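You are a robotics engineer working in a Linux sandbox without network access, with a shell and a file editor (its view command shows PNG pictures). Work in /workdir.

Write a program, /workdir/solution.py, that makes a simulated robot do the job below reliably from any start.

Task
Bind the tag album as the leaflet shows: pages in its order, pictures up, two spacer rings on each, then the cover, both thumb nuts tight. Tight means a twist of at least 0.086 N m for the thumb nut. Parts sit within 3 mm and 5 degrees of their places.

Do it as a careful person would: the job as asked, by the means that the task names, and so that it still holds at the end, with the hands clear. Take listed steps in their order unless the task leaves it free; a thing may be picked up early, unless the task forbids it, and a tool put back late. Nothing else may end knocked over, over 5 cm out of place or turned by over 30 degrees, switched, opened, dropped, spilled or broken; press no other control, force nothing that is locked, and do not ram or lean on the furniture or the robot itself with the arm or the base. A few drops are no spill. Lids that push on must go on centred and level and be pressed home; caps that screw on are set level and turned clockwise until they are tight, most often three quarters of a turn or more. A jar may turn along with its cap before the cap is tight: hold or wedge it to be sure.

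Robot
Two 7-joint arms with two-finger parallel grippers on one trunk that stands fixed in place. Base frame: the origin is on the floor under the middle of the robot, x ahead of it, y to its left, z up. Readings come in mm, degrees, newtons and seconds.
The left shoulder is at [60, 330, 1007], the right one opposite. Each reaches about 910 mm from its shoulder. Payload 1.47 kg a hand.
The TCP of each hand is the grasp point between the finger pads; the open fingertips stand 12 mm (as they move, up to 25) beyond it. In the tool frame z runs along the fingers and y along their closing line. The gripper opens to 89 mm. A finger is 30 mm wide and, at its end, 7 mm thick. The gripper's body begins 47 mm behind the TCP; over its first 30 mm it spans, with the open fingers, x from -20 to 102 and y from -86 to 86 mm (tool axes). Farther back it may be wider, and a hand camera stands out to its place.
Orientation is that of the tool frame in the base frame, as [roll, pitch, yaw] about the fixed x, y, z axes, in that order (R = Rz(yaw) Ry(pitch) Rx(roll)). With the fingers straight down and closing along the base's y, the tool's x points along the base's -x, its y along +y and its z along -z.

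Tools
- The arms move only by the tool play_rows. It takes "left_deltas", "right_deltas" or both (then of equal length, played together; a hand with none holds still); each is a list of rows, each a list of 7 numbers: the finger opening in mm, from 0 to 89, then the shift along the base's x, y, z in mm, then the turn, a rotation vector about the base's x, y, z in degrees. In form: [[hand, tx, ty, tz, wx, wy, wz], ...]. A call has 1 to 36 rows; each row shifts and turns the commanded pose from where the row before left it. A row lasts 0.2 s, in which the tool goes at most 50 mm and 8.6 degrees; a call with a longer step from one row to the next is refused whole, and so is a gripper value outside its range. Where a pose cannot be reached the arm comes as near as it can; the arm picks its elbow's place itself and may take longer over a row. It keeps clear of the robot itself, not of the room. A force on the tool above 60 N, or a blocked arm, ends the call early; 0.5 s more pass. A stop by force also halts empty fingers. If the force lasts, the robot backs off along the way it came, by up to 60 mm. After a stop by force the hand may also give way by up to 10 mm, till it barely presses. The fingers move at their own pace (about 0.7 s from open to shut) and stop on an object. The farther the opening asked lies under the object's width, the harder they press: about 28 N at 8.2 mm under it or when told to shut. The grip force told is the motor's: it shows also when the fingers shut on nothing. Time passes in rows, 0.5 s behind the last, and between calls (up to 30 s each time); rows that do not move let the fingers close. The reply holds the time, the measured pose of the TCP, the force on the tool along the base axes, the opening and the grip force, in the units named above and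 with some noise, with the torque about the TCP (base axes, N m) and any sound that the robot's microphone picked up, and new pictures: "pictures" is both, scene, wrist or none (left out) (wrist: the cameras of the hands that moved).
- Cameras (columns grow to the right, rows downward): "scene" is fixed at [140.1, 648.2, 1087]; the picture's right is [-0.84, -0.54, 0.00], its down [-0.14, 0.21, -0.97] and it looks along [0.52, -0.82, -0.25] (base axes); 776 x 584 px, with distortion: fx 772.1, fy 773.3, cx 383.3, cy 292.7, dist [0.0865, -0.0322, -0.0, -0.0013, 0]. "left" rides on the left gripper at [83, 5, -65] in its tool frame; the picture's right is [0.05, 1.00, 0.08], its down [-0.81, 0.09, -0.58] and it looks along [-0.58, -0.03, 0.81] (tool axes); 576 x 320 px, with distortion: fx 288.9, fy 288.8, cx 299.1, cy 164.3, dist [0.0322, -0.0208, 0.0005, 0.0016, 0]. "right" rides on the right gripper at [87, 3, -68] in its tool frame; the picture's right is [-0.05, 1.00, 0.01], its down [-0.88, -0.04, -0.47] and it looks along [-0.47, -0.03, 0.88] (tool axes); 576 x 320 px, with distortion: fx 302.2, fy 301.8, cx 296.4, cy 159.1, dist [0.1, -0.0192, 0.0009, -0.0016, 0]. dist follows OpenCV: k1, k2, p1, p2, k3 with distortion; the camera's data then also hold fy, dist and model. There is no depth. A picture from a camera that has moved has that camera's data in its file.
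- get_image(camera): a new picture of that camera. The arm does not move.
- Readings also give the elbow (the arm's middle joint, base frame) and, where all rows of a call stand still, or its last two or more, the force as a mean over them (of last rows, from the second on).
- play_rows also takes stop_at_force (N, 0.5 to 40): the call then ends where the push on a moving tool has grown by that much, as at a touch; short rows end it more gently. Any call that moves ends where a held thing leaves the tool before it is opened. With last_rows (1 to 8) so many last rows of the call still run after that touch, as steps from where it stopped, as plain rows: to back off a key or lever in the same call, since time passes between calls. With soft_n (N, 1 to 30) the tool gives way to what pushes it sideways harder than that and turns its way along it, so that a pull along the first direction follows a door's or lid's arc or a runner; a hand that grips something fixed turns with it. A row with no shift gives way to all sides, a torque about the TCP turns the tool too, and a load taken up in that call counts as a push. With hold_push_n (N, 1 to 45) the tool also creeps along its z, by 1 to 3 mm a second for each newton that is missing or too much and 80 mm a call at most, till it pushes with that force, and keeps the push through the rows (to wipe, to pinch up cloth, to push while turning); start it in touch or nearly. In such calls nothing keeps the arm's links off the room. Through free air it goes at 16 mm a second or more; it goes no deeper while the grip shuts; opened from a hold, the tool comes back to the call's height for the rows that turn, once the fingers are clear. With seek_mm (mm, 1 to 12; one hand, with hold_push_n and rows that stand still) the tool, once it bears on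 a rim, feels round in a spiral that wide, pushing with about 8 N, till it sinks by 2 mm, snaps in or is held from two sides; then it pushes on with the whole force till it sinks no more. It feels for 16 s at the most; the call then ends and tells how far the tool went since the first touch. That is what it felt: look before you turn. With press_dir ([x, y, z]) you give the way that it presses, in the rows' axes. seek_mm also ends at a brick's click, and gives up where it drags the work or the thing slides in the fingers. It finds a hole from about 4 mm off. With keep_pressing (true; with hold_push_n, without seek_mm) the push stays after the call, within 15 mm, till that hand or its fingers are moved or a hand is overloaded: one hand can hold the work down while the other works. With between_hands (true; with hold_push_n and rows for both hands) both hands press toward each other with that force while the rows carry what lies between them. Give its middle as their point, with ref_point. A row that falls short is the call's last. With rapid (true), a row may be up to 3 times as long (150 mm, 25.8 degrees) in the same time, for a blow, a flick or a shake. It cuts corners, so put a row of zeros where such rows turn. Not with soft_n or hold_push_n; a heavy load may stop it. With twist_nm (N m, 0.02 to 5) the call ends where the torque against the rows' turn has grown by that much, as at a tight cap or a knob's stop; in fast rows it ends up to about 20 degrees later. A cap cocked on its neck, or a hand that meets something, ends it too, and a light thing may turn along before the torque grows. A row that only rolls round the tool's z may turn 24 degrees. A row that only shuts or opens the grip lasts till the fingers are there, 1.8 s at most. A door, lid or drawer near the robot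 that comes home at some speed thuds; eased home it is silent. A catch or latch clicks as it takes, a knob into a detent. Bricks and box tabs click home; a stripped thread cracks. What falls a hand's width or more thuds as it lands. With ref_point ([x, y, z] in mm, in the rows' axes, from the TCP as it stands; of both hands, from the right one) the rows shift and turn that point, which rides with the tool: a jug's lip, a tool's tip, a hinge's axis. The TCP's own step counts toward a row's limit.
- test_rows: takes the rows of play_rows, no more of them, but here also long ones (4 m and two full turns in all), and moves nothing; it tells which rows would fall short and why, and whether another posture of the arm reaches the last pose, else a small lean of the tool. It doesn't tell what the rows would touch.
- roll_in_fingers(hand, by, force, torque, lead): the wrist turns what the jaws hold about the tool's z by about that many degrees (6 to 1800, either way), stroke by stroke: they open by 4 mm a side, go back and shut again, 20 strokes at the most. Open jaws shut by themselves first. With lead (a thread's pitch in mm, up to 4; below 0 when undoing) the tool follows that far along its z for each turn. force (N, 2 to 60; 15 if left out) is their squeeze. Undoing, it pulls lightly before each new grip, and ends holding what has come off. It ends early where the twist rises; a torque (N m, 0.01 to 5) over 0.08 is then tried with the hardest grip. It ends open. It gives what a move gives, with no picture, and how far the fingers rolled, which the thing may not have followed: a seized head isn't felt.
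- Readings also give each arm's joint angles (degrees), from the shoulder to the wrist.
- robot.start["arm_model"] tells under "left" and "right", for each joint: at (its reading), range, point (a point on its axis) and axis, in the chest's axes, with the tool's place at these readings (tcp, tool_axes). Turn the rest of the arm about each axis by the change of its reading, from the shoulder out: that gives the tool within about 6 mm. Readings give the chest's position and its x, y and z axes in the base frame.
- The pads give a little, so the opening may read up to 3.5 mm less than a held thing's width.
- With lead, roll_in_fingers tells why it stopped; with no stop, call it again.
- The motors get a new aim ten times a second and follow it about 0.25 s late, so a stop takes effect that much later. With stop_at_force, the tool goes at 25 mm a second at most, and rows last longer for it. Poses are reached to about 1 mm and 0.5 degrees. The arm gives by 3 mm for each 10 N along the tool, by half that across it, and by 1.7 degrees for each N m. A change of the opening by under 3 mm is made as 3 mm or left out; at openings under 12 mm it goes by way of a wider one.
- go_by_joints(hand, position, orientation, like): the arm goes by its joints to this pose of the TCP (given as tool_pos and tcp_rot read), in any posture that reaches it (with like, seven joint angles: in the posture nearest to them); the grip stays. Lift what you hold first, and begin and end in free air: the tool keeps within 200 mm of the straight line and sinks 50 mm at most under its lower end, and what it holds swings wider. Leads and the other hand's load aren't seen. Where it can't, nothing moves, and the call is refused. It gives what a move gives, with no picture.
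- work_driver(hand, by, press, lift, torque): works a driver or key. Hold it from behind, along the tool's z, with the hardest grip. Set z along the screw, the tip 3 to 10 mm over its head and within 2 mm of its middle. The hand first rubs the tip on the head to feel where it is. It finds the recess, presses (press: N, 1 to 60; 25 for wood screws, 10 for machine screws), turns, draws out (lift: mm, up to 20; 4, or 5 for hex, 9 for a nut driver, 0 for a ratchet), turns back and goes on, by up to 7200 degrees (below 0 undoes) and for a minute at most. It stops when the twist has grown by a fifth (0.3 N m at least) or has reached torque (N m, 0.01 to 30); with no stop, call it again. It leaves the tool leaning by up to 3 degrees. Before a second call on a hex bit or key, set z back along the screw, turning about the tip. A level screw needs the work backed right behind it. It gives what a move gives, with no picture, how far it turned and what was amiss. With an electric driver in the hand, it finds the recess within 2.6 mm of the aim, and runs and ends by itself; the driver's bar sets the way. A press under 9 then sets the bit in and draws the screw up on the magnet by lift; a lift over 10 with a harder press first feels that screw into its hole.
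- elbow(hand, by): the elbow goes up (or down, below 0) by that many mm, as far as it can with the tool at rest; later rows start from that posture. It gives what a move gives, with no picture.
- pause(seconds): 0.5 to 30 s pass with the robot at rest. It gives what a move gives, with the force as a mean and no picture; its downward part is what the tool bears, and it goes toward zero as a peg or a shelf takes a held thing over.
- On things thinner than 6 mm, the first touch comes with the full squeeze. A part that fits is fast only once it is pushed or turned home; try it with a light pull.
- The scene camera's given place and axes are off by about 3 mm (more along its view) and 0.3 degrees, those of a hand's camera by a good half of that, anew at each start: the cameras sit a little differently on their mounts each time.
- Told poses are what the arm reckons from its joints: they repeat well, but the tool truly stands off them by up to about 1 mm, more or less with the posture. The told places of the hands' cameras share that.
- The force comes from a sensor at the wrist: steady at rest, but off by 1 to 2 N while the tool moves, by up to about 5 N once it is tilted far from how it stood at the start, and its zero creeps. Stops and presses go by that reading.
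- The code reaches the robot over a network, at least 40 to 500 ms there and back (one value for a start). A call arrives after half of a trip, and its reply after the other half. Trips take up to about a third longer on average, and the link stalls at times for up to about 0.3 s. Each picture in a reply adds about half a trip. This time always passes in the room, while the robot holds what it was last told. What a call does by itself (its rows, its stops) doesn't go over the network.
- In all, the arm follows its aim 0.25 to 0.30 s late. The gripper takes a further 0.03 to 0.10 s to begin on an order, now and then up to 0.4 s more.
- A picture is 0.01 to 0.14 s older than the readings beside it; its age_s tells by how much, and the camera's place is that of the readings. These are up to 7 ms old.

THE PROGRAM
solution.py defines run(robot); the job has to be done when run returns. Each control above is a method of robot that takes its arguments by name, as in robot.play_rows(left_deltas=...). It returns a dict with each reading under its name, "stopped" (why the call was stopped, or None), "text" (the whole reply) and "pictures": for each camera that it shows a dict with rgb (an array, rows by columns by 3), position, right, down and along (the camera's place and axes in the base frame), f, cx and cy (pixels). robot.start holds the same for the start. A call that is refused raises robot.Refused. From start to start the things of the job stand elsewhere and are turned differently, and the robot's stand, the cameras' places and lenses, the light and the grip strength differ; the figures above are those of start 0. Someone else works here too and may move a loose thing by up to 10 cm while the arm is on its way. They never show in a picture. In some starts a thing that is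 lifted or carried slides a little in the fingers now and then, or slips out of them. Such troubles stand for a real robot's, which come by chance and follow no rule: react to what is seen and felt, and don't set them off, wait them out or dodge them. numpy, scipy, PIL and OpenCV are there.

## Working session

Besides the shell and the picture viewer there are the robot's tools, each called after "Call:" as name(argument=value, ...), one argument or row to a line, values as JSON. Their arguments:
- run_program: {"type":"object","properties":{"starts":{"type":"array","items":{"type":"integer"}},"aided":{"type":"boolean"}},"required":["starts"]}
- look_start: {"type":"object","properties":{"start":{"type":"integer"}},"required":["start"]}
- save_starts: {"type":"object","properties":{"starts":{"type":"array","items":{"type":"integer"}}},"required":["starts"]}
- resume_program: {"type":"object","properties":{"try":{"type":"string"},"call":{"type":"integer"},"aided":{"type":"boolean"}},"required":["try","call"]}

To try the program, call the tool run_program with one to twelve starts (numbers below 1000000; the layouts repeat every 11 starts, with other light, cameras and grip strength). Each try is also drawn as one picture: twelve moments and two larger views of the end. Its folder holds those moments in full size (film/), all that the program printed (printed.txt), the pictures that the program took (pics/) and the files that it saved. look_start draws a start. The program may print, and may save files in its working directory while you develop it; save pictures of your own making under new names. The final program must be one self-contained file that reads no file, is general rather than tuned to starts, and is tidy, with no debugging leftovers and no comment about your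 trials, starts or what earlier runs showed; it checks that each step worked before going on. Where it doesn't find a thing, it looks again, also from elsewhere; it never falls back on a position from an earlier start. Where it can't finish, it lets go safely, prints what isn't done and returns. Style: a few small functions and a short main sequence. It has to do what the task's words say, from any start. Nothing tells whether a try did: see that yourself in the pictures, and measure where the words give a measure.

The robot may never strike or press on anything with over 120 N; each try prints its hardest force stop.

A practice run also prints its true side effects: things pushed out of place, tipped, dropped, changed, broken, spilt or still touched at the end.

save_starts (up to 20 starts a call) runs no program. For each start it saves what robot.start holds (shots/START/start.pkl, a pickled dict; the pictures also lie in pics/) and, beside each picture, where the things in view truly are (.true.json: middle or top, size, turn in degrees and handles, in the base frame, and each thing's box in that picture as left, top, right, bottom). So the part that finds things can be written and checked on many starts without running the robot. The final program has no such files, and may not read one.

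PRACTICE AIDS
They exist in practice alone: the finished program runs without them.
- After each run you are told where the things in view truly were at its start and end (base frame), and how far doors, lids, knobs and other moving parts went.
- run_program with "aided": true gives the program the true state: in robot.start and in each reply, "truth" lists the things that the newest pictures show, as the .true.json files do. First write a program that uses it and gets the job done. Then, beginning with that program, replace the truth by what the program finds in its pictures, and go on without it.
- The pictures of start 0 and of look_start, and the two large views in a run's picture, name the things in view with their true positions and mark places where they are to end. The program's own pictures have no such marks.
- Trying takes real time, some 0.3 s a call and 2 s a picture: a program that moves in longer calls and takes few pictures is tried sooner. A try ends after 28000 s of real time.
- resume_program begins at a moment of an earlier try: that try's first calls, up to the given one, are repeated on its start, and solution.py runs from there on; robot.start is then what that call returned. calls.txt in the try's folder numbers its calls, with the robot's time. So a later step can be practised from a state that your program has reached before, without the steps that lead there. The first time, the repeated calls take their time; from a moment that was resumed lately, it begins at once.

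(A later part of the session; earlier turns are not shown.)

```bash
cd /workdir && cat src/c_plan.py
```

```text
# ---------------------------------------------------------------- what lies where

class Bench:
    """The arms and what they know of the things on the table."""

    def __init__(self, robot):
        self.arms = [Arm(robot, "left"), Arm(robot, "right")]
        self.size = self.table = self.extent = self.clutter = self.wood = self.album = self.threaded = None
        self.cards, self.rings, self.nuts, self.bumps = {}, [], [], []
        self.bound, self.skew, self.surveys = [("back cover", pose())], 0, 0
        self.wanted, self.duds = np.zeros(3), []

    @property
    def top(self):
        """The uppermost card of the album and its place in it."""
        name, place = [(name, place) for name, place in self.bound if name in self.cards][-1]
        return self.cards[name], place

    @property
    def loose_cards(self):
        return [card for card in self.cards.values() if card.name not in dict(self.bound)]

    @property
    def hinge(self):
        return HOLES.mean(0) * self.size

    @property
    def tips(self):
        return carry(self.album, (HOLES + UP * POST) * self.size)

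    @property
    def turner(self):
        """The arm on the side of the posts."""
        return self.arms[int(self.album[1, 0] < 0)]

    def nearest(self, point):
        return min(self.arms, key=lambda arm: arm.distance(point))

    def aside(self, point):
        """How far the point is from the album's middle; under 100 on the album."""
        return norm(carry(inv(self.album), point) * (1, 2, 0))

    def park(self, but=None):
        for arm in self.arms:
            if arm.aim is not arm.home and (arm is not but or arm.wound_up):
                arm.go_home()

    def survey(self):
        """Looks over the whole table, from other places each time, and finds all parts."""
        views, offset = [], 30 * toward(137 * self.surveys) * (self.surveys > 0)
        self.surveys += 1
        for arm in self.arms:
            for y, way in ((470, 1), (280, -1), (90, 1)):
                for x in range(4)[::way]:
                    point = offset + (590 + 100 * x, arm.side * y, arm.shoulder[2] - 250)
                    T = pose(point + UP * (208 - 7 * x)) @ attitude(0, 18 + 6 * x)
                    views.append(arm.look(arm.sighting(point, T, (-0.4, 0, 1)), grip=89))
            arm.go_home()
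            if self.album is None:
                calibrate([view for view in views if view.arm is arm])
        self.take_stock(views)

    def take_stock(self, views):
        cards = find_cards(views, self.size)
        top = [name for name, _ in self.bound if name not in ("ring", "nut")][-1]
        if top not in cards:
            if self.album is None:
                raise Trouble("the back cover is not in sight")
            cards[top] = self.cards[top]
        if self.album is None:
            self.size, self.table = cards[top].size, np.median([card.at[2] for card in cards.values()]) - RAIL
        self.cards, self.clutter = cards, cluttered(views, self.table + 10)
        for card in cards.values():
            self.clutter |= (abs(carry(inv(card.pose), MAP + UP * card.at[2])) < card.body.max(0))[..., :2].all(2)
        self.follow_top()
        spots = [(spot, clear) for spot, clear in round_spots(views, self.table, cards[top].at[2] + 26, self.size)
                 if apart(self.tips, spot).min() > 12 and (spot[2] < self.table + 35 or self.aside(spot) < 100)]
        self.wood = self.wood or np.median([colouring(views, spot)[0] for spot, _ in spots[:9]])
        rings, nuts = find_round_parts(views, spots, self.size, self.wood)
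        rings.sort(key=lambda ring: self.aside(ring.at))
        self.rings, self.nuts = (sorted(parts, key=lambda part: sum(apart(part.at, dud) < 8 for dud in self.duds))
                                 for parts in (rings, nuts))
        if self.extent is None:
            corners = np.vstack([part.corners for part in [*cards.values(), *rings]])
            self.extent = cv2.convexHull(np.float32(corners[:, :2]))
        dbg('stock', self.size, self.table, {n: c.at for n, c in self.cards.items()}, len(self.rings), [n.at for n in self.nuts])

    def follow_top(self):
        """Takes the album's pose from its top card; a slight turn is likelier that of the card on the posts."""
        card, place = self.top
        if len(self.bound) > 1:
            skew = turn_of(inv(self.album) @ card.pose)[2]
            self.skew += 0.7 * (skew - self.skew) * (abs(skew) < 3)
        self.album = card.pose @ about(self.hinge, -UP * self.skew) @ inv(place)
        for arm in self.arms:
            arm.clear_level = self.tips[:, 2].max() + 22

    def find_posts(self, views):
        """Corrects the pose of the album from close views of its top card and its posts."""
        refit(views, self.top[0])
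        self.follow_top()
        foot = self.top[1][2, 3] / self.size + PAGE
        post = circles((2, foot), (2, POST - 3), (1.3, POST))
        old = self.album
        self.album, m, _ = fit(views, [((post + hole) * self.size, None) for hole in HOLES], self.album,
                         (0.5, 0.5, 0.3), (3, 2, 1.5))
        dbg('posts', m, (inv(old) @ self.album)[:3, 3], carry(self.album, self.hinge + UP * POST * self.size), azimuth(self.album[:3, 0]), self.album[:2, 2] * 57.3)

    def relief(self, without):
        """A function that tells for poses of the tool how far some points that ride with it are above all things."""
        solids = [tip + circles((4.5, 0)) for tip in self.tips if apart(tip, without.at) > 4]
        solids += [carry(self.album, oblong(-101, 101, 100, 0))] + self.bumps
        solids += [ring.at + circles((30, -7)) for ring in self.rings]
        solids += [np.vstack(without.corners[:, None] + circles((5, 0))) * (1, 1, 0)]
        parts = [Part(name, self.album @ place, self.size) for name, place in self.bound]
        for part in parts + self.loose_cards + self.rings + self.nuts[:2]:
            solids += [carry(part.pose, body * self.size) for body in BODIES[part.name] if part is not without]
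        table, corner = min(self.table, without.corners[:, 2].min()), MAP[0, 0]
        clutter = self.clutter & cluttered(without.views, self.table + 10)
        ground = cv2.resize(np.float32(table + RAIL * clutter), None, fx=2, fy=2)
        for solid in sorted(solids, key=lambda solid: solid[:, 2].max()):
            cv2.fillConvexPoly(ground, cv2.convexHull(np.int32((solid - corner)[:, :2])), max(*solid[:, 2], table))
        ground = cv2.blur(cv2.dilate(cv2.erode(ground, np.ones((5, 5))), np.ones((9, 9))), (5, 5))

        def gap(T, points):
            x, y, z = np.moveaxis(T[..., :3, :3] @ points.T + T[..., :3, 3:] - corner[:, None], -2, 0)
            return (z - ground.take(np.ravel_multi_index(np.int32([y, x]), ground.shape, "clip"))).min(-1)

        return gap

    def free_spots(self, part, T, headings=range(0, 360, 15)):
        """The pose of a ring or nut, turned by the headings, at some bare places on the table, with their costs."""
        bare = MAP[::10, ::10][ndimage.distance_transform_edt(~self.clutter, 2)[::10, ::10] > 30] + UP * self.table
        spots = [spot for spot in sorted(bare, key=lambda spot: abs(spot[1]))
                 if cv2.pointPolygonTest(self.extent, tuple(spot[:2]), False) > 0 and apart(self.tips, spot).min() > 110
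                 and all(apart(spot, nut.at) > 45 for nut in self.nuts[:2] if nut is not part)]
        if not spots:
            raise OutOfReach("there is no room on the table")
        return [(pose(spot, UP * heading) @ T, ramp(self.turner.distance(spot), 600, 800))
                for spot in spots[::len(spots) // 30 + 1] for heading in headings]


# ---------------------------------------------------------------- choosing a grasp

ENTRY, HOOK_OPENING = 6, 45


def card_grasps(bench, card):
    """Poses of the tool in the card's frame that pinch its long edges, with their costs."""
    edge, tip = BODIES[card.name][0][:, 2].max() * card.size, tip_length(card.width)
    depths = {7.5: 0, 4.5: 1, edge - 2: 7}
    for along, heading, pitch, roll, depth in product(range(-48, 43, 6), (0, 180), range(-20, 41, 5), (-7, 0, 7), depths):
        sink = depth - 13 * abs(np.sin(np.radians(pitch))) + card.width / 2 * abs(np.radians(roll))
        yield (pose((along, 0, edge)) @ attitude(heading, pitch, roll) @ pose(UP * (sink - tip)),
               ((along + 4) / 30) ** 2 + (pitch / 35) ** 2 + abs(roll) / 7 + depths[depth])


def round_grasp(part, pitch, depth, back=0):
    """The pose of the tool in a level frame at the part whose fingers reach that deep below its top."""
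    angle = np.radians(pitch)
    lowest = (tip_length(part.width) - 2.5) * np.cos(angle) + 13 * abs(np.sin(angle)) + 2.5
    return pose((back, 0, part.corners[:, 2].max() - part.at[2] - depth + lowest)) @ attitude(0, pitch)


def round_grasps(part):
    """Grasps on a ring or nut with their costs; near a wall it can be taken with the edges of the pads."""
    depths = (8, 4) if part.name == "ring" else (NUT * part.size - 2.5, 6)
    for pitch, depth in product(range(0, 46, 5), depths):
        cost = (pitch / 30) ** 2 + 2 * (depth < depths[0])
        yield round_grasp(part, pitch, depth), cost
        for back in (-12.5, -7, 7, 12.5):
            if pitch <= 20 and depth - (13 - back) * np.radians(pitch) > 2:
                yield round_grasp(part, pitch, depth, back - 0.38 * pitch), cost + 1 + abs(back) / 4


def spun(at):
    return [pose(at, UP * heading) for heading in range(0, 360, 15)]


def plan(bench, arms, part, starts, grasps, goals, limit=2 * TOO_COSTLY):
    """The easiest way to take the part at one of its starts to one of its goals: the arm and its two poses."""
    gap, points = bench.relief(part), np.r_[hand_points(part.width + 9), hand_points(part.width)[:252]]
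    (grasps, grasp_costs), (goals, goal_costs) = (map(np.array, zip(*pairs)) for pairs in (grasps, goals))
    tools, ways = np.r_[starts, goals][:, None] @ grasps, []
    lifted = tools.copy()
    lifted[..., 2, 3] = arms[0].clear_level + 25
    for arm in arms:
        cost = arm.strain(lifted)
        for costs, poses, within in zip(cost, tools, cost < 2 * TOO_COSTLY):
            costs[within] += ramp(gap(poses[within], points), 2.5, -0.5)
        picks, puts = cost[:len(starts)], cost[len(starts):] + goal_costs[:, None]
        total = picks.min(0) + puts.min(0) + grasp_costs
        best = total.argmin()
        ways.append((total[best], arm, starts[picks[:, best].argmin()] @ grasps[best],
                     goals[puts[:, best].argmin()] @ grasps[best]))
        plan.info[arm.name] = (picks[:, best].min(), puts[:, best].min(), grasp_costs[best], goal_costs[puts[:, best].argmin()])
    cost, arm, pick, put = min(ways, key=lambda way: way[0])
    G = inv(part.pose) @ pick
    dbg('plan', part.name, part.at.round(), arm.name, round(cost, 1), np.array(plan.info[arm.name]).round(1), 'G', G[:3, 3].round(), np.degrees(np.arcsin(G[2, :2])).round(), round(azimuth(G[:3, 0])),
        'post', np.round(arm.posture(pick)), np.round(arm.posture(put)), 'gap', gap(pick, points).round(1), gap(put, points).round(1), 'tilt', round(tilt(put @ inv(G))))
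    if cost > limit:
        raise OutOfReach(f"there is no way to take the {part.name}")
    return arm, pick, put


def touching(spot, T, opening):
    """The pose of the tool, turned as given, in which its fingertips rest on the spot."""
    points = carry(T, hand_points(opening))
    return pose(spot - points[points[:, 2] < points[:, 2].min() + 0.1].mean(0)) @ T


def plan_hook(bench, arm, card, far):
    """The pose of the tool with the fingertips behind the card's far edge, if possible down between the rails."""
    gap, hooks = bench.relief(card), []
    for along, pitch, depth in product(range(-20, 21, 5), range(25, 56, 5), (4, -2)):
        behind = far * (card.width / 2 + 5 + (depth + COVER) * np.tan(np.radians(pitch))) - UP * depth
        T = touching(carry(card.pose, (along, 0, 0)) + behind, attitude(azimuth(far), pitch), HOOK_OPENING)
        cost = ramp(gap(T, hand_points(HOOK_OPENING)), 2, -0.5) + (along / 15) ** 2 + 5 * (depth < 0)
        hooks.append((cost + arm.strain(raised(T, 20)), T))
    dbg('HOOK', *[(round(c, 1), (inv(card.pose) @ T)[:3, 3].round()) for c, T in [min(hooks, key=lambda hook: hook[0])]])
    return min(hooks, key=lambda hook: hook[0])[1]


def plan_stroke(bench, place):
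    """The pitch and the headings of a clockwise stroke on the nut at that place."""
    arm, strokes = bench.turner, []
    headings = azimuth(bench.album[:3, 0]) - 97 * arm.side + np.arange(50, -51, -5)
    for pitch in range(20, 41, 5):
        tools = [pose((bench.album @ place)[:3, 3] + UP * 50) @ attitude(heading, pitch) for heading in headings]
        strokes.append((pitch, headings[arm.strain(np.array(tools)) < 2]))
    pitch, headings = max(strokes, key=lambda stroke: min(len(stroke[1]), 14))
    if len(headings) < 5:
        raise OutOfReach("the posts are too far off to turn a nut")
    return pitch, headings


def plan_binding(bench, part, place):
    """Plans to carry a part to where it has just gone onto the posts above its place."""
    onto = bench.album @ pose((*place[:2, 3], POST * bench.size - part.body[:, 2].min() - ENTRY))
    if part.round:
        grasps, limit = round_grasps(part), 2 * TOO_COSTLY
        if part.name == "nut":
            deep = NUT * part.size - 2.5
            grasps, limit = [(round_grasp(part, pitch, deep), (pitch / 20) ** 2) for pitch in range(0, 31, 5)], 7
        return plan(bench, bench.arms, part, spun(part.at), grasps, [(T, 0) for T in spun(onto[:3, 3])], limit)
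    goals = [(onto @ about(bench.hinge, (roll, lift, 0)), (roll / 4.5) ** 2 + (lift / 4.5) ** 2)
             for roll, lift in product((-7, -3.5, 0, 3.5, 7), (0, 4))]
    limit = TOO_COSTLY * (1 if abs(part.at[2] - bench.table - RAIL) < 4 else 2)
    return plan(bench, bench.arms, part, [part.pose], card_grasps(bench, part), goals, limit)


def plan_relay(bench, card, place):
    """Plans to lay a card across the album, where either hand can get a better grasp on it."""
    goals = [(bench.album @ place @ pose((along, 0, 6), UP * side * heading) @ pose((6, 0, 0)), abs(heading - 90) / 15)
             for along, side, heading in product((-35, -10), (1, -1), (70, 90, 110))]
    return plan(bench, bench.arms, card, [card.pose], card_grasps(bench, card), goals, TOO_COSTLY)


def plan_nut_move(bench, nut, tip):
    """Plans to carry a nut to a bare spot, and either to tip its hole a quarter turn down or to lay it handier."""
    starts = [pose(nut.at, UP * azimuth(nut.pose[:3, 2]))] if nut.on_its_side else spun(nut.at)
    grasps = list(round_grasps(nut))
    if tip:
        grasps = [(round_grasp(nut, -12, np.ptp(nut.corners[:, 2]) - above, 10), above - 2) for above in (2, 4)]
        goals = bench.free_spots(nut, pose(UP * 11 * nut.size, (0, -68, 0)))
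    elif nut.on_its_side:
        grasps = [(turn @ T, cost) for turn in spun(np.zeros(3))[::6] for T, cost in grasps]
        goals = bench.free_spots(nut, pose(UP * 8), range(-60, 61, 30))
    else:
        goals = bench.free_spots(nut, pose(UP * 7), range(0, 360, 30))
    return plan(bench, bench.arms, nut, starts, grasps, goals)


def plan_return(bench, arm):
    """The pose in which to let go of the held part: a ring at a bare spot, all else where it was taken."""
    ring = arm.held
    if ring.name != "ring":
        return arm.taken_at
    goals = bench.free_spots(ring, pose(UP * 7))
    return plan(bench, [arm], ring, [ring.pose], [(inv(ring.pose) @ arm.taken_at, 0)], goals, np.inf)[2]
plan.info = {}
```

Call:
run_program(
  starts=[22,23,24,26,27,28,29,30,31,32,47],
)

```text
start 22: the program ran to its end; ended at 2035 s after 999 calls; force stops 0; side effects: none; picture: runs/023_start22/film.png
truly, at the start (base frame, mm): blue page middle [751.0, 69.0, 758.0], turned 53.0 degrees; spacer ring middle [580.0, -154.0, 761.0], turned 109.0 degrees; spacer ring middle [582.0, -116.0, 761.0], turned -96.0 degrees; orange page middle [632.0, -461.0, 758.0], turned 87.0 degrees; spacer ring middle [583.0, -76.0, 761.0], turned 71.0 degrees; spacer ring middle [585.0, -37.0, 761.0], turned -75.0 degrees; purple page middle [726.0, -460.0, 758.0], turned -86.0 degrees; spacer ring middle [535.0, -192.0, 761.0], turned 76.0 degrees; spacer ring middle [537.0, -154.0, 761.0], turned 96.0 degrees; yellow page middle [677.0, 128.0, 758.0], turned 39.0 degrees; spacer ring middle [538.0, -114.0, 761.0], turned -86.0 degrees; spacer ring middle [540.0, -74.0, 761.0], turned 106.0 degrees; red page middle [616.0, 174.0, 758.0], turned 41.0 degrees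; spacer ring middle [541.0, -35.0, 761.0], turned -104.0 degrees; spacer ring middle [542.0, 3.0, 761.0], turned 94.0 degrees; front cover middle [808.0, -458.0, 757.0], turned -90.0 degrees
truly, at the end (base frame, mm): blue page middle [711.0, -157.0, 763.0], turned -97.0 degrees; spacer ring middle [701.0, -92.0, 764.0], turned -101.0 degrees; orange page middle [712.0, -156.0, 770.0], turned -97.0 degrees; spacer ring middle [701.0, -92.0, 771.0], turned -62.0 degrees; purple page middle [710.0, -157.0, 777.0], turned -97.0 degrees; spacer ring middle [701.0, -92.0, 778.0], turned 99.0 degrees; yellow page middle [711.0, -157.0, 784.0], turned -97.0 degrees; spacer ring middle [701.0, -93.0, 785.0], turned 113.0 degrees; red page middle [712.0, -157.0, 790.0], turned -97.0 degrees; spacer ring middle [702.0, -92.0, 792.0], turned 103.0 degrees; front cover middle [710.0, -156.0, 796.0], turned -98.0 degrees; thumb nut middle [486.0, -262.0, 750.0], turned -123.0 degrees; thumb nut middle [737.0, -97.0, 810.0], turned 114.0 degrees; page rest middle [725.0, -467.0, 749.0], turned -88.0 degrees
Trouble: something is in the way beside the front cover
Trouble: the front cover does not sit in its place
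Trouble: the front cover does not sit in its place
Trouble: the nut is not in the hand
Trouble: the nut is not in the hand
Trouble: the nut is not in the hand
Trouble: the nut is not in the hand
Trouble: the nut is not in the hand
Trouble: the nut is not in the hand
Not done: nut, nut

start 23: the program ran to its end; ended at 1219 s after 598 calls; force stops 0; side effects: none; picture: runs/023_start23/film.png
truly, at the start (base frame, mm): blue page middle [576.0, 296.0, 753.0], turned 97.0 degrees; spacer ring middle [636.0, -55.0, 756.0], turned 117.0 degrees; spacer ring middle [629.0, -16.0, 756.0], turned -49.0 degrees; orange page middle [576.0, -280.0, 753.0], turned -84.0 degrees; spacer ring middle [621.0, 23.0, 756.0], turned -89.0 degrees; spacer ring middle [614.0, 61.0, 756.0], turned -88.0 degrees; purple page middle [674.0, 313.0, 753.0], turned 90.0 degrees; spacer ring middle [601.0, -104.0, 756.0], turned 119.0 degrees; spacer ring middle [594.0, -63.0, 756.0], turned 92.0 degrees; yellow page middle [755.0, 315.0, 753.0], turned 88.0 degrees; spacer ring middle [584.0, -25.0, 756.0], turned 125.0 degrees; spacer ring middle [577.0, 13.0, 756.0], turned 111.0 degrees; red page middle [668.0, -309.0, 753.0], turned -76.0 degrees; spacer ring middle [570.0, 53.0, 756.0], turned 92.0 degrees; spacer ring middle [563.0, 91.0, 756.0], turned -74.0 degrees; front cover middle [757.0, -290.0, 752.0], turned -84.0 degrees
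truly, at the end (base frame, mm): blue page middle [721.0, 27.0, 762.0], turned -88.0 degrees; orange page middle [720.0, 28.0, 769.0], turned -88.0 degrees; purple page middle [719.0, 28.0, 776.0], turned -89.0 degrees; yellow page middle [720.0, 27.0, 783.0], turned -88.0 degrees; red page middle [720.0, 27.0, 790.0], turned -88.0 degrees; spacer ring middle [737.0, 94.0, 792.0], turned 76.0 degrees; spacer ring middle [699.0, 92.0, 792.0], turned -69.0 degrees; front cover middle [719.0, 28.0, 800.0], turned -89.0 degrees; thumb nut middle [847.0, -101.0, 745.0], turned -43.0 degrees; thumb nut middle [840.0, 295.0, 745.0], turned -161.0 degrees; page rest middle [664.0, 299.0, 743.0], turned -87.0 degrees; page rest middle [669.0, -292.0, 743.0], turned -87.0 degrees
Trouble: the front cover does not sit in its place
Trouble: the front cover does not sit in its place
Trouble: the front cover does not sit in its place
Trouble: the front cover does not sit in its place
Trouble: the front cover does not sit in its place
Trouble: the front cover does not sit in its place
Not done: front cover, nut, nut

start 24: the program ran to its end; ended at 726 s after 333 calls; force stops 0; side effects: none; picture: runs/023_start24/film.png
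truly, at the start (base frame, mm): blue page middle [686.0, 324.0, 749.0], turned -71.0 degrees; spacer ring middle [620.0, 33.0, 753.0], turned 89.0 degrees; spacer ring middle [628.0, 72.0, 753.0], turned 83.0 degrees; orange page middle [655.0, -257.0, 749.0], turned -93.0 degrees; spacer ring middle [636.0, 112.0, 753.0], turned -86.0 degrees; spacer ring middle [645.0, 151.0, 753.0], turned 60.0 degrees; purple page middle [775.0, 360.0, 749.0], turned 108.0 degrees; spacer ring middle [565.0, 4.0, 753.0], turned 92.0 degrees; spacer ring middle [573.0, 43.0, 753.0], turned -82.0 degrees; yellow page middle [866.0, 392.0, 749.0], turned 128.0 degrees; spacer ring middle [582.0, 82.0, 753.0], turned -101.0 degrees; spacer ring middle [590.0, 122.0, 753.0], turned 60.0 degrees; red page middle [553.0, -246.0, 749.0], turned 72.0 degrees; spacer ring middle [598.0, 161.0, 753.0], turned 84.0 degrees; spacer ring middle [607.0, 201.0, 753.0], turned 63.0 degrees; front cover middle [752.0, -250.0, 748.0], turned -83.0 degrees
truly, at the end (base frame, mm): blue page middle [737.0, 47.0, 753.0], turned -92.0 degrees; spacer ring middle [620.0, 33.0, 753.0], turned 89.0 degrees; spacer ring middle [628.0, 72.0, 753.0], turned 83.0 degrees; orange page middle [655.0, -257.0, 749.0], turned -93.0 degrees; spacer ring middle [636.0, 112.0, 753.0], turned -86.0 degrees; spacer ring middle [645.0, 151.0, 753.0], turned 60.0 degrees; purple page middle [775.0, 360.0, 749.0], turned 108.0 degrees; spacer ring middle [565.0, 4.0, 753.0], turned 92.0 degrees; spacer ring middle [573.0, 43.0, 753.0], turned -82.0 degrees; yellow page middle [866.0, 392.0, 749.0], turned 128.0 degrees; spacer ring middle [582.0, 82.0, 753.0], turned -101.0 degrees; spacer ring middle [590.0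, 122.0, 753.0], turned 60.0 degrees; red page middle [553.0, -246.0, 749.0], turned 72.0 degrees; spacer ring middle [598.0, 161.0, 753.0], turned 84.0 degrees; spacer ring middle [607.0, 201.0, 753.0], turned 63.0 degrees; front cover middle [752.0, -250.0, 748.0], turned -83.0 degrees
Trouble: the blue page does not sit in its place
Trouble: the blue page does not sit in its place
Trouble: the right arm was stopped on its way
Trouble: the blue page does not sit in its place
Trouble: the blue page does not sit in its place
Trouble: the blue page does not sit in its place
Not done: blue page, ring, ring, orange page, ring, ring, purple page, ring, ring, yellow page, ring, ring, red page, ring, ring, front cover, nut, nut

start 26: the program ran to its end; ended at 634 s after 311 calls; force stops 0; side effects: none; picture: runs/023_start26/film.png
truly, at the start (base frame, mm): blue page middle [761.0, 217.0, 745.0], turned -83.0 degrees; spacer ring middle [609.0, -104.0, 749.0], turned -108.0 degrees; spacer ring middle [618.0, -67.0, 749.0], turned 96.0 degrees; orange page middle [605.0, -278.0, 745.0], turned 92.0 degrees; spacer ring middle [626.0, -29.0, 749.0], turned -108.0 degrees; spacer ring middle [634.0, 7.0, 749.0], turned 90.0 degrees; purple page middle [690.0, -305.0, 745.0], turned 93.0 degrees; spacer ring middle [558.0, -132.0, 749.0], turned 89.0 degrees; spacer ring middle [567.0, -94.0, 749.0], turned -111.0 degrees; yellow page middle [665.0, 236.0, 745.0], turned 100.0 degrees; spacer ring middle [576.0, -57.0, 749.0], turned -90.0 degrees; spacer ring middle [584.0, -19.0, 749.0], turned -84.0 degrees; red page middle [580.0, 261.0, 745.0], turned 87.0 degrees; spacer ring middle [594.0, 18.0, 749.0], turned -97.0 degrees; spacer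 ring middle [602.0, 56.0, 749.0], turned 67.0 degrees; front cover middle [786.0, -364.0, 744.0], turned -125.0 degrees
truly, at the end (base frame, mm): blue page middle [734.0, -71.0, 751.0], turned -87.0 degrees; spacer ring middle [609.0, -104.0, 749.0], turned -108.0 degrees; spacer ring middle [713.0, -9.0, 770.0], turned 68.0 degrees; orange page middle [605.0, -278.0, 745.0], turned 92.0 degrees; spacer ring middle [713.0, -9.0, 765.0], turned -160.0 degrees; spacer ring middle [749.0, -8.0, 752.0], turned 117.0 degrees; purple page middle [690.0, -305.0, 745.0], turned 93.0 degrees; spacer ring middle [558.0, -132.0, 749.0], turned 89.0 degrees; spacer ring middle [567.0, -94.0, 749.0], turned -111.0 degrees; yellow page middle [665.0, 236.0, 745.0], turned 100.0 degrees; spacer ring middle [576.0, -57.0, 749.0], turned -90.0 degrees; spacer ring middle [584.0, -19.0, 749.0], turned -84.0 degrees; red page middle [580.0, 261.0, 745.0], turned 87.0 degrees; spacer ring middle [594.0, 18.0, 749.0], turned -97.0 degrees; spacer ring middle [602.0, 56.0, 749.0], turned 67.0 degrees; front cover middle [786.0, -364.0, 744.0], turned -125.0 degrees
Trouble: the ring does not sit in its place
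Trouble: the ring does not sit in its place
Trouble: the ring does not sit in its place
Trouble: the ring does not sit in its place
Trouble: the ring does not sit in its place
Trouble: the ring does not sit in its place
Not done: ring, orange page, ring, ring, purple page, ring, ring, yellow page, ring, ring, red page, ring, ring, front cover, nut, nut

start 27: the program ran to its end; ended at 2119 s after 1009 calls; force stops 0; side effects: none; picture: runs/023_start27/film.png
truly, at the start (base frame, mm): blue page middle [562.0, -367.0, 758.0], turned 70.0 degrees; spacer ring middle [617.0, -138.0, 762.0], turned 84.0 degrees; spacer ring middle [619.0, -96.0, 762.0], turned -100.0 degrees; orange page middle [817.0, 201.0, 758.0], turned 82.0 degrees; spacer ring middle [619.0, -51.0, 762.0], turned 103.0 degrees; spacer ring middle [620.0, -10.0, 762.0], turned 73.0 degrees; purple page middle [753.0, -387.0, 758.0], turned 70.0 degrees; spacer ring middle [575.0, -180.0, 762.0], turned -85.0 degrees; spacer ring middle [575.0, -137.0, 762.0], turned 94.0 degrees; yellow page middle [716.0, 188.0, 758.0], turned 99.0 degrees; spacer ring middle [577.0, -93.0, 762.0], turned -102.0 degrees; spacer ring middle [579.0, -51.0, 762.0], turned 99.0 degrees; red page middle [621.0, 184.0, 758.0], turned 97.0 degrees; spacer ring middle [581.0, -9.0, 762.0], turned -82.0 degrees; spacer ring middle [581.0, 35.0, 762.0], turned -100.0 degrees; front cover middle [658.0, -397.0, 757.0], turned -106.0 degrees
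truly, at the end (base frame, mm): blue page middle [730.0, -83.0, 767.0], turned -87.0 degrees; orange page middle [730.0, -82.0, 774.0], turned -87.0 degrees; purple page middle [729.0, -82.0, 781.0], turned -87.0 degrees; yellow page middle [728.0, -82.0, 788.0], turned -88.0 degrees; red page middle [729.0, -82.0, 795.0], turned -88.0 degrees; front cover middle [728.0, -82.0, 802.0], turned -88.0 degrees; thumb nut middle [532.0, 27.0, 750.0], turned 146.0 degrees; thumb nut middle [745.0, -16.0, 817.0], turned -93.0 degrees; page rest middle [655.0, -399.0, 748.0], turned -98.0 degrees; page rest middle [715.0, 182.0, 748.0], turned -81.0 degrees
Trouble: the back cover is not where it should be
Trouble: the back cover is not where it should be
Trouble: the nut is not in the hand
Trouble: the nut is not in the hand
Trouble: the nut is not in the hand
Trouble: the nut is not in the hand
Trouble: the nut is not in the hand
Trouble: the nut is not in the hand
Not done: nut, nut

start 28: the program ran to its end; ended at 1136 s after 459 calls; force stops 0; side effects: none; picture: runs/023_start28/film.png
truly, at the start (base frame, mm): blue page middle [687.0, 297.0, 760.0], turned 42.0 degrees; spacer ring middle [614.0, -126.0, 762.0], turned 67.0 degrees; spacer ring middle [623.0, -87.0, 762.0], turned -95.0 degrees; orange page middle [680.0, -339.0, 760.0], turned 99.0 degrees; spacer ring middle [632.0, -47.0, 762.0], turned -99.0 degrees; spacer ring middle [641.0, -6.0, 762.0], turned 76.0 degrees; purple page middle [614.0, 337.0, 760.0], turned -128.0 degrees; spacer ring middle [563.0, -158.0, 762.0], turned -97.0 degrees; spacer ring middle [573.0, -117.0, 762.0], turned 93.0 degrees; yellow page middle [767.0, 252.0, 760.0], turned -122.0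 degrees; spacer ring middle [582.0, -78.0, 762.0], turned 68.0 degrees; spacer ring middle [591.0, -37.0, 762.0], turned -120.0 degrees; red page middle [593.0, -311.0, 760.0], turned -92.0 degrees; spacer ring middle [600.0, 3.0, 762.0], turned 59.0 degrees; spacer ring middle [608.0, 43.0, 762.0], turned 82.0 degrees; front cover middle [756.0, -391.0, 759.0], turned -105.0 degrees
truly, at the end (base frame, mm): blue page middle [733.0, -18.0, 765.0], turned -90.0 degrees; orange page middle [732.0, -18.0, 771.0], turned -90.0 degrees; purple page middle [732.0, -18.0, 778.0], turned -90.0 degrees; spacer ring middle [563.0, -158.0, 762.0], turned -97.0 degrees; spacer ring middle [573.0, -117.0, 762.0], turned 93.0 degrees; yellow page middle [766.0, 252.0, 760.0], turned -122.0 degrees; spacer ring middle [582.0, -78.0, 762.0], turned 68.0 degrees; spacer ring middle [590.0, -37.0, 762.0], turned -120.0 degrees; red page middle [593.0, -311.0, 760.0], turned -92.0 degrees; spacer ring middle [751.0, 44.0, 784.0], turned 67.0 degrees; spacer ring middle [751.0, 44.0, 779.0], turned -161.0 degrees; front cover middle [756.0, -391.0, 759.0], turned -105.0 degrees; thumb nut middle [549.0, 90.0, 752.0], turned -23.0 degrees; thumb nut middle [590.0, 113.0, 752.0], turned 151.0 degrees; page rest middle [681.0, -339.0, 750.0], turned -102.0 degrees; page rest middle [683.0, 290.0, 750.0], turned -120.0 degrees
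solution.py:871: RuntimeWarning: invalid value encountered in arcsin
  dbg('plan', part.name, part.at.round(), arm.name, round(cost, 1), np.array(plan.info[arm.name]).round(1), 'G', G[:3, 3].round(), np.degrees(np.arcsin(G[2, :2])).round(), round(azimuth(G[:3, 0])),
Trouble: the ring is not on the posts
Trouble: the ring does not sit in its place
Trouble: the ring does not sit in its place
Trouble: the ring does not sit in its place
Trouble: the ring does not sit in its place
Trouble: the ring does not sit in its place
Not done: ring, ring, yellow page, ring, ring, red page, ring, ring, front cover, nut, nut

start 29: the program ran to its end; ended at 1756 s after 777 calls; force stops 0; side effects: none; picture: runs/023_start29/film.png
truly, at the start (base frame, mm): blue page middle [657.0, -167.0, 757.0], turned 81.0 degrees; spacer ring middle [587.0, 50.0, 760.0], turned 80.0 degrees; spacer ring middle [593.0, 88.0, 760.0], turned 88.0 degrees; orange page middle [748.0, 365.0, 757.0], turned 78.0 degrees; spacer ring middle [598.0, 127.0, 760.0], turned 75.0 degrees; spacer ring middle [601.0, 165.0, 760.0], turned 87.0 degrees; purple page middle [656.0, 369.0, 757.0], turned 84.0 degrees; spacer ring middle [541.0, 17.0, 760.0], turned 79.0 degrees; spacer ring middle [545.0, 55.0, 760.0], turned -84.0 degrees; yellow page middle [573.0, 369.0, 757.0], turned 78.0 degrees; spacer ring middle [550.0, 93.0, 760.0], turned -81.0 degrees; spacer ring middle [556.0, 133.0, 760.0], turned 78.0 degrees; red page middle [574.0, -160.0, 757.0], turned 79.0 degrees; spacer ring middle [561.0, 171.0, 760.0], turned -99.0 degrees; spacer ring middle [566.0, 210.0, 760.0], turned 80.0 degrees; front cover middle [736.0, -173.0, 756.0], turned -110.0 degrees
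truly, at the end (base frame, mm): blue page middle [722.0, 82.0, 762.0], turned -91.0 degrees; orange page middle [721.0, 82.0, 769.0], turned -92.0 degrees; purple page middle [722.0, 82.0, 776.0], turned -91.0 degrees; yellow page middle [723.0, 82.0, 782.0], turned -91.0 degrees; red page middle [723.0, 82.0, 789.0], turned -91.0 degrees; front cover middle [719.0, 82.0, 795.0], turned -94.0 degrees; thumb nut middle [713.0, -284.0, 749.0], turned 97.0 degrees; thumb nut middle [741.0, 145.0, 810.0], turned -81.0 degrees; page rest middle [660.0, 362.0, 748.0], turned -89.0 degrees; page rest middle [660.0, -174.0, 748.0], turned -94.0 degrees
Trouble: the nut is not in the hand
Trouble: the nut is not in the hand
Trouble: the nut is not in the hand
Trouble: the nut is not in the hand
Trouble: the nut is not in the hand
Trouble: the nut is not in the hand
Not done: nut, nut

start 30: the program ran to its end; ended at 1914 s after 782 calls; force stops 0; side effects: none; picture: runs/023_start30/film.png
truly, at the start (base frame, mm): blue page middle [672.0, -186.0, 761.0], turned -76.0 degrees; spacer ring middle [598.0, -13.0, 766.0], turned 98.0 degrees; spacer ring middle [594.0, 22.0, 766.0], turned -93.0 degrees; orange page middle [673.0, 367.0, 761.0], turned 88.0 degrees; spacer ring middle [589.0, 60.0, 766.0], turned 113.0 degrees; spacer ring middle [584.0, 97.0, 766.0], turned 117.0 degrees; purple page middle [548.0, 388.0, 761.0], turned 102.0 degrees; spacer ring middle [557.0, -57.0, 766.0], turned 90.0 degrees; spacer ring middle [554.0, -19.0, 766.0], turned 108.0 degrees; yellow page middle [583.0, -224.0, 761.0], turned 109.0 degrees; spacer ring middle [548.0, 16.0, 766.0], turned 76.0 degrees; spacer ring middle [544.0, 54.0,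 766.0], turned -71.0 degrees; red page middle [761.0, 374.0, 761.0], turned -96.0 degrees; spacer ring middle [539.0, 91.0, 766.0], turned -70.0 degrees; spacer ring middle [534.0, 129.0, 766.0], turned 91.0 degrees; front cover middle [792.0, -162.0, 760.0], turned 91.0 degrees
truly, at the end (base frame, mm): blue page middle [717.0, 104.0, 767.0], turned -85.0 degrees; spacer ring middle [692.0, 166.0, 775.0], turned 99.0 degrees; orange page middle [717.0, 104.0, 774.0], turned -85.0 degrees; purple page middle [717.0, 104.0, 781.0], turned -84.0 degrees; yellow page middle [718.0, 103.0, 788.0], turned -84.0 degrees; red page middle [719.0, 104.0, 795.0], turned -83.0 degrees; spacer ring middle [692.0, 166.0, 789.0], turned 91.0 degrees; front cover middle [715.0, 103.0, 801.0], turned -85.0 degrees; thumb nut middle [729.0, 170.0, 816.0], turned 100.0 degrees; thumb nut middle [550.0, 188.0, 754.0], turned -8.0 degrees; page rest middle [658.0, 364.0, 752.0], turned -102.0 degrees; page rest middle [698.0, -194.0, 752.0], turned -73.0 degrees
Trouble: the nut is not in the hand
Trouble: the nut is not in the hand
Trouble: the nut is not in the hand
Trouble: the nut is not in the hand
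Trouble: the nut is not in the hand
Trouble: the nut is not in the hand
Not done: nut, nut

start 31: the program ran to its end; ended at 1297 s after 573 calls; force stops 0; side effects: none; picture: runs/023_start31/film.png
truly, at the start (base frame, mm): blue page middle [652.0, -453.0, 762.0], turned -124.0 degrees; spacer ring middle [617.0, -238.0, 766.0], turned 96.0 degrees; spacer ring middle [611.0, -198.0, 766.0], turned 108.0 degrees; orange page middle [672.0, 105.0, 762.0], turned 91.0 degrees; spacer ring middle [605.0, -159.0, 766.0], turned 112.0 degrees; spacer ring middle [598.0, -119.0, 766.0], turned -76.0 degrees; purple page middle [844.0, 114.0, 762.0], turned -74.0 degrees; spacer ring middle [580.0, -284.0, 766.0], turned 100.0 degrees; spacer ring middle [574.0, -245.0, 766.0], turned 90.0 degrees; yellow page middle [570.0, -430.0, 762.0], turned 52.0 degrees; spacer ring middle [567.0, -205.0, 766.0], turned -89.0 degrees; spacer ring middle [561.0, -166.0, 766.0], turned -58.0 degrees; red page middle [758.0, 112.0, 762.0], turned -77.0 degrees; spacer ring middle [555.0, -127.0, 766.0], turned 86.0 degrees; spacer ring middle [548.0, -88.0, 766.0], turned -83.0 degrees; front cover middle [725.0, -497.0, 761.0], turned -114.0 degrees
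truly, at the end (base frame, mm): blue page middle [703.0, -139.0, 767.0], turned -93.0 degrees; spacer ring middle [689.0, -76.0, 768.0], turned 96.0 degrees; orange page middle [703.0, -139.0, 773.0], turned -94.0 degrees; purple page middle [703.0, -138.0, 780.0], turned -94.0 degrees; spacer ring middle [689.0, -77.0, 781.0], turned 102.0 degrees; yellow page middle [703.0, -139.0, 786.0], turned -94.0 degrees; red page middle [702.0, -138.0, 793.0], turned -94.0 degrees; spacer ring middle [724.0, -79.0, 794.0], turned 85.0 degrees; spacer ring middle [689.0, -76.0, 794.0], turned -80.0 degrees; front cover middle [702.0, -138.0, 802.0], turned -94.0 degrees; thumb nut middle [610.0, 71.0, 754.0], turned 34.0 degrees; thumb nut middle [484.0, -349.0, 754.0], turned 66.0 degrees; page rest middle [649.0, -455.0, 753.0], turned -107.0 degrees; peg board middle [586.0, -182.0, 757.0], turned -81.0 degrees
Trouble: the front cover does not sit in its place
Trouble: the front cover does not sit in its place
Trouble: the front cover does not sit in its place
Trouble: the front cover does not sit in its place
Trouble: the front cover does not sit in its place
Trouble: the front cover does not sit in its place
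Not done: front cover, nut, nut

start 32: the program ran to its end; ended at 676 s after 316 calls; force stops 0; side effects: none; picture: runs/023_start32/film.png
truly, at the start (base frame, mm): blue page middle [589.0, 358.0, 750.0], turned 121.0 degrees; spacer ring middle [654.0, -15.0, 754.0], turned -92.0 degrees; spacer ring middle [647.0, 27.0, 754.0], turned 120.0 degrees; orange page middle [748.0, -181.0, 750.0], turned 108.0 degrees; spacer ring middle [639.0, 69.0, 754.0], turned -57.0 degrees; spacer ring middle [632.0, 112.0, 754.0], turned 88.0 degrees; purple page middle [753.0, 419.0, 750.0], turned 103.0 degrees; spacer ring middle [616.0, -65.0, 754.0], turned -84.0 degrees; spacer ring middle [609.0, -23.0, 754.0], turned 80.0 degrees; yellow page middle [653.0, -195.0, 750.0], turned 102.0 degrees; spacer ring middle [602.0, 20.0, 754.0], turned -73.0 degrees; spacer ring middle [595.0, 62.0, 754.0], turned 91.0 degrees; red page middle [667.0, 386.0, 750.0], turned 110.0 degrees; spacer ring middle [587.0, 105.0, 754.0], turned -68.0 degrees; spacer ring middle [580.0, 147.0, 754.0], turned 97.0 degrees; front cover middle [836.0, -137.0, 749.0], turned -64.0 degrees
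truly, at the end (base frame, mm): blue page middle [728.0, 88.0, 756.0], turned -84.0 degrees; spacer ring middle [654.0, -15.0, 754.0], turned -92.0 degrees; spacer ring middle [703.0, 149.0, 757.0], turned 114.0 degrees; orange page middle [748.0, -181.0, 750.0], turned 108.0 degrees; spacer ring middle [739.0, 152.0, 757.0], turned -68.0 degrees; spacer ring middle [702.0, 149.0, 762.0], turned 87.0 degrees; purple page middle [753.0, 419.0, 750.0], turned 103.0 degrees; spacer ring middle [616.0, -66.0, 754.0], turned -84.0 degrees; spacer ring middle [609.0, -23.0, 754.0], turned 80.0 degrees; yellow page middle [653.0, -195.0, 750.0], turned 102.0 degrees; spacer ring middle [602.0, 19.0, 754.0], turned -73.0 degrees; spacer ring middle [595.0, 62.0, 754.0], turned 91.0 degrees; red page middle [667.0, 386.0, 750.0], turned 110.0 degrees; spacer ring middle [587.0, 104.0, 754.0], turned -68.0 degrees; spacer ring middle [580.0, 147.0, 754.0], turned 97.0 degrees; front cover middle [836.0, -137.0, 749.0], turned -64.0 degrees
Trouble: the ring is not on the posts
Trouble: the ring does not sit in its place
Trouble: the ring does not sit in its place
Trouble: the ring does not sit in its place
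Trouble: the ring does not sit in its place
Trouble: the ring does not sit in its place
Not done: ring, orange page, ring, ring, purple page, ring, ring, yellow page, ring, ring, red page, ring, ring, front cover, nut, nut

start 47: the program ran to its end; ended at 2147 s after 1172 calls; force stops 0; side effects: none; picture: runs/023_start47/film.png
truly, at the start (base frame, mm): blue page middle [601.0, 383.0, 760.0], turned 113.0 degrees; spacer ring middle [614.0, 54.0, 764.0], turned 71.0 degrees; spacer ring middle [620.0, 94.0, 764.0], turned -107.0 degrees; orange page middle [676.0, 420.0, 760.0], turned -60.0 degrees; spacer ring middle [625.0, 134.0, 764.0], turned -117.0 degrees; spacer ring middle [633.0, 173.0, 764.0], turned 82.0 degrees; purple page middle [706.0, -220.0, 760.0], turned 103.0 degrees; spacer ring middle [568.0, 20.0, 764.0], turned -110.0 degrees; spacer ring middle [572.0, 61.0, 764.0], turned -113.0 degrees; yellow page middle [795.0, -199.0, 760.0], turned -92.0 degrees; spacer ring middle [578.0, 100.0, 764.0], turned 90.0 degrees; spacer ring middle [585.0, 140.0, 764.0], turned 83.0 degrees; red page middle [751.0, 445.0, 760.0], turned -65.0 degrees; spacer ring middle [593.0, 180.0, 764.0], turned -80.0 degrees; spacer ring middle [599.0, 220.0, 764.0], turned -108.0 degrees; front cover middle [886.0, -201.0, 759.0], turned -92.0 degrees
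truly, at the end (base frame, mm): blue page middle [737.0, 101.0, 770.0], turned -76.0 degrees; spacer ring middle [614.0, 54.0, 764.0], turned 71.0 degrees; spacer ring middle [739.0, 171.0, 778.0], turned -114.0 degrees; orange page middle [736.0, 101.0, 777.0], turned -76.0 degrees; purple page middle [749.0, 66.0, 785.0], turned -167.0 degrees; yellow page middle [795.0, -199.0, 760.0], turned -92.0 degrees; red page middle [751.0, 446.0, 760.0], turned -65.0 degrees; spacer ring middle [593.0, 181.0, 764.0], turned -80.0 degrees; spacer ring middle [702.0, 163.0, 778.0], turned -114.0 degrees; front cover middle [886.0, -201.0, 759.0], turned -92.0 degrees; thumb nut middle [811.0, 185.0, 753.0], turned -53.0 degrees; page rest middle [690.0, 405.0, 751.0], turned -65.0 degrees
Trouble: the blue page is not on the posts
Trouble: the purple page does not go onto its post
Trouble: the purple page does not go onto its post
Trouble: no purple page is in sight
Trouble: the purple page does not go onto its post
Trouble: the purple page does not go onto its post
Trouble: the purple page does not go onto its post
Not done: purple page, ring, ring, yellow page, ring, ring, red page, ring, ring, front cover, nut, nut
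```

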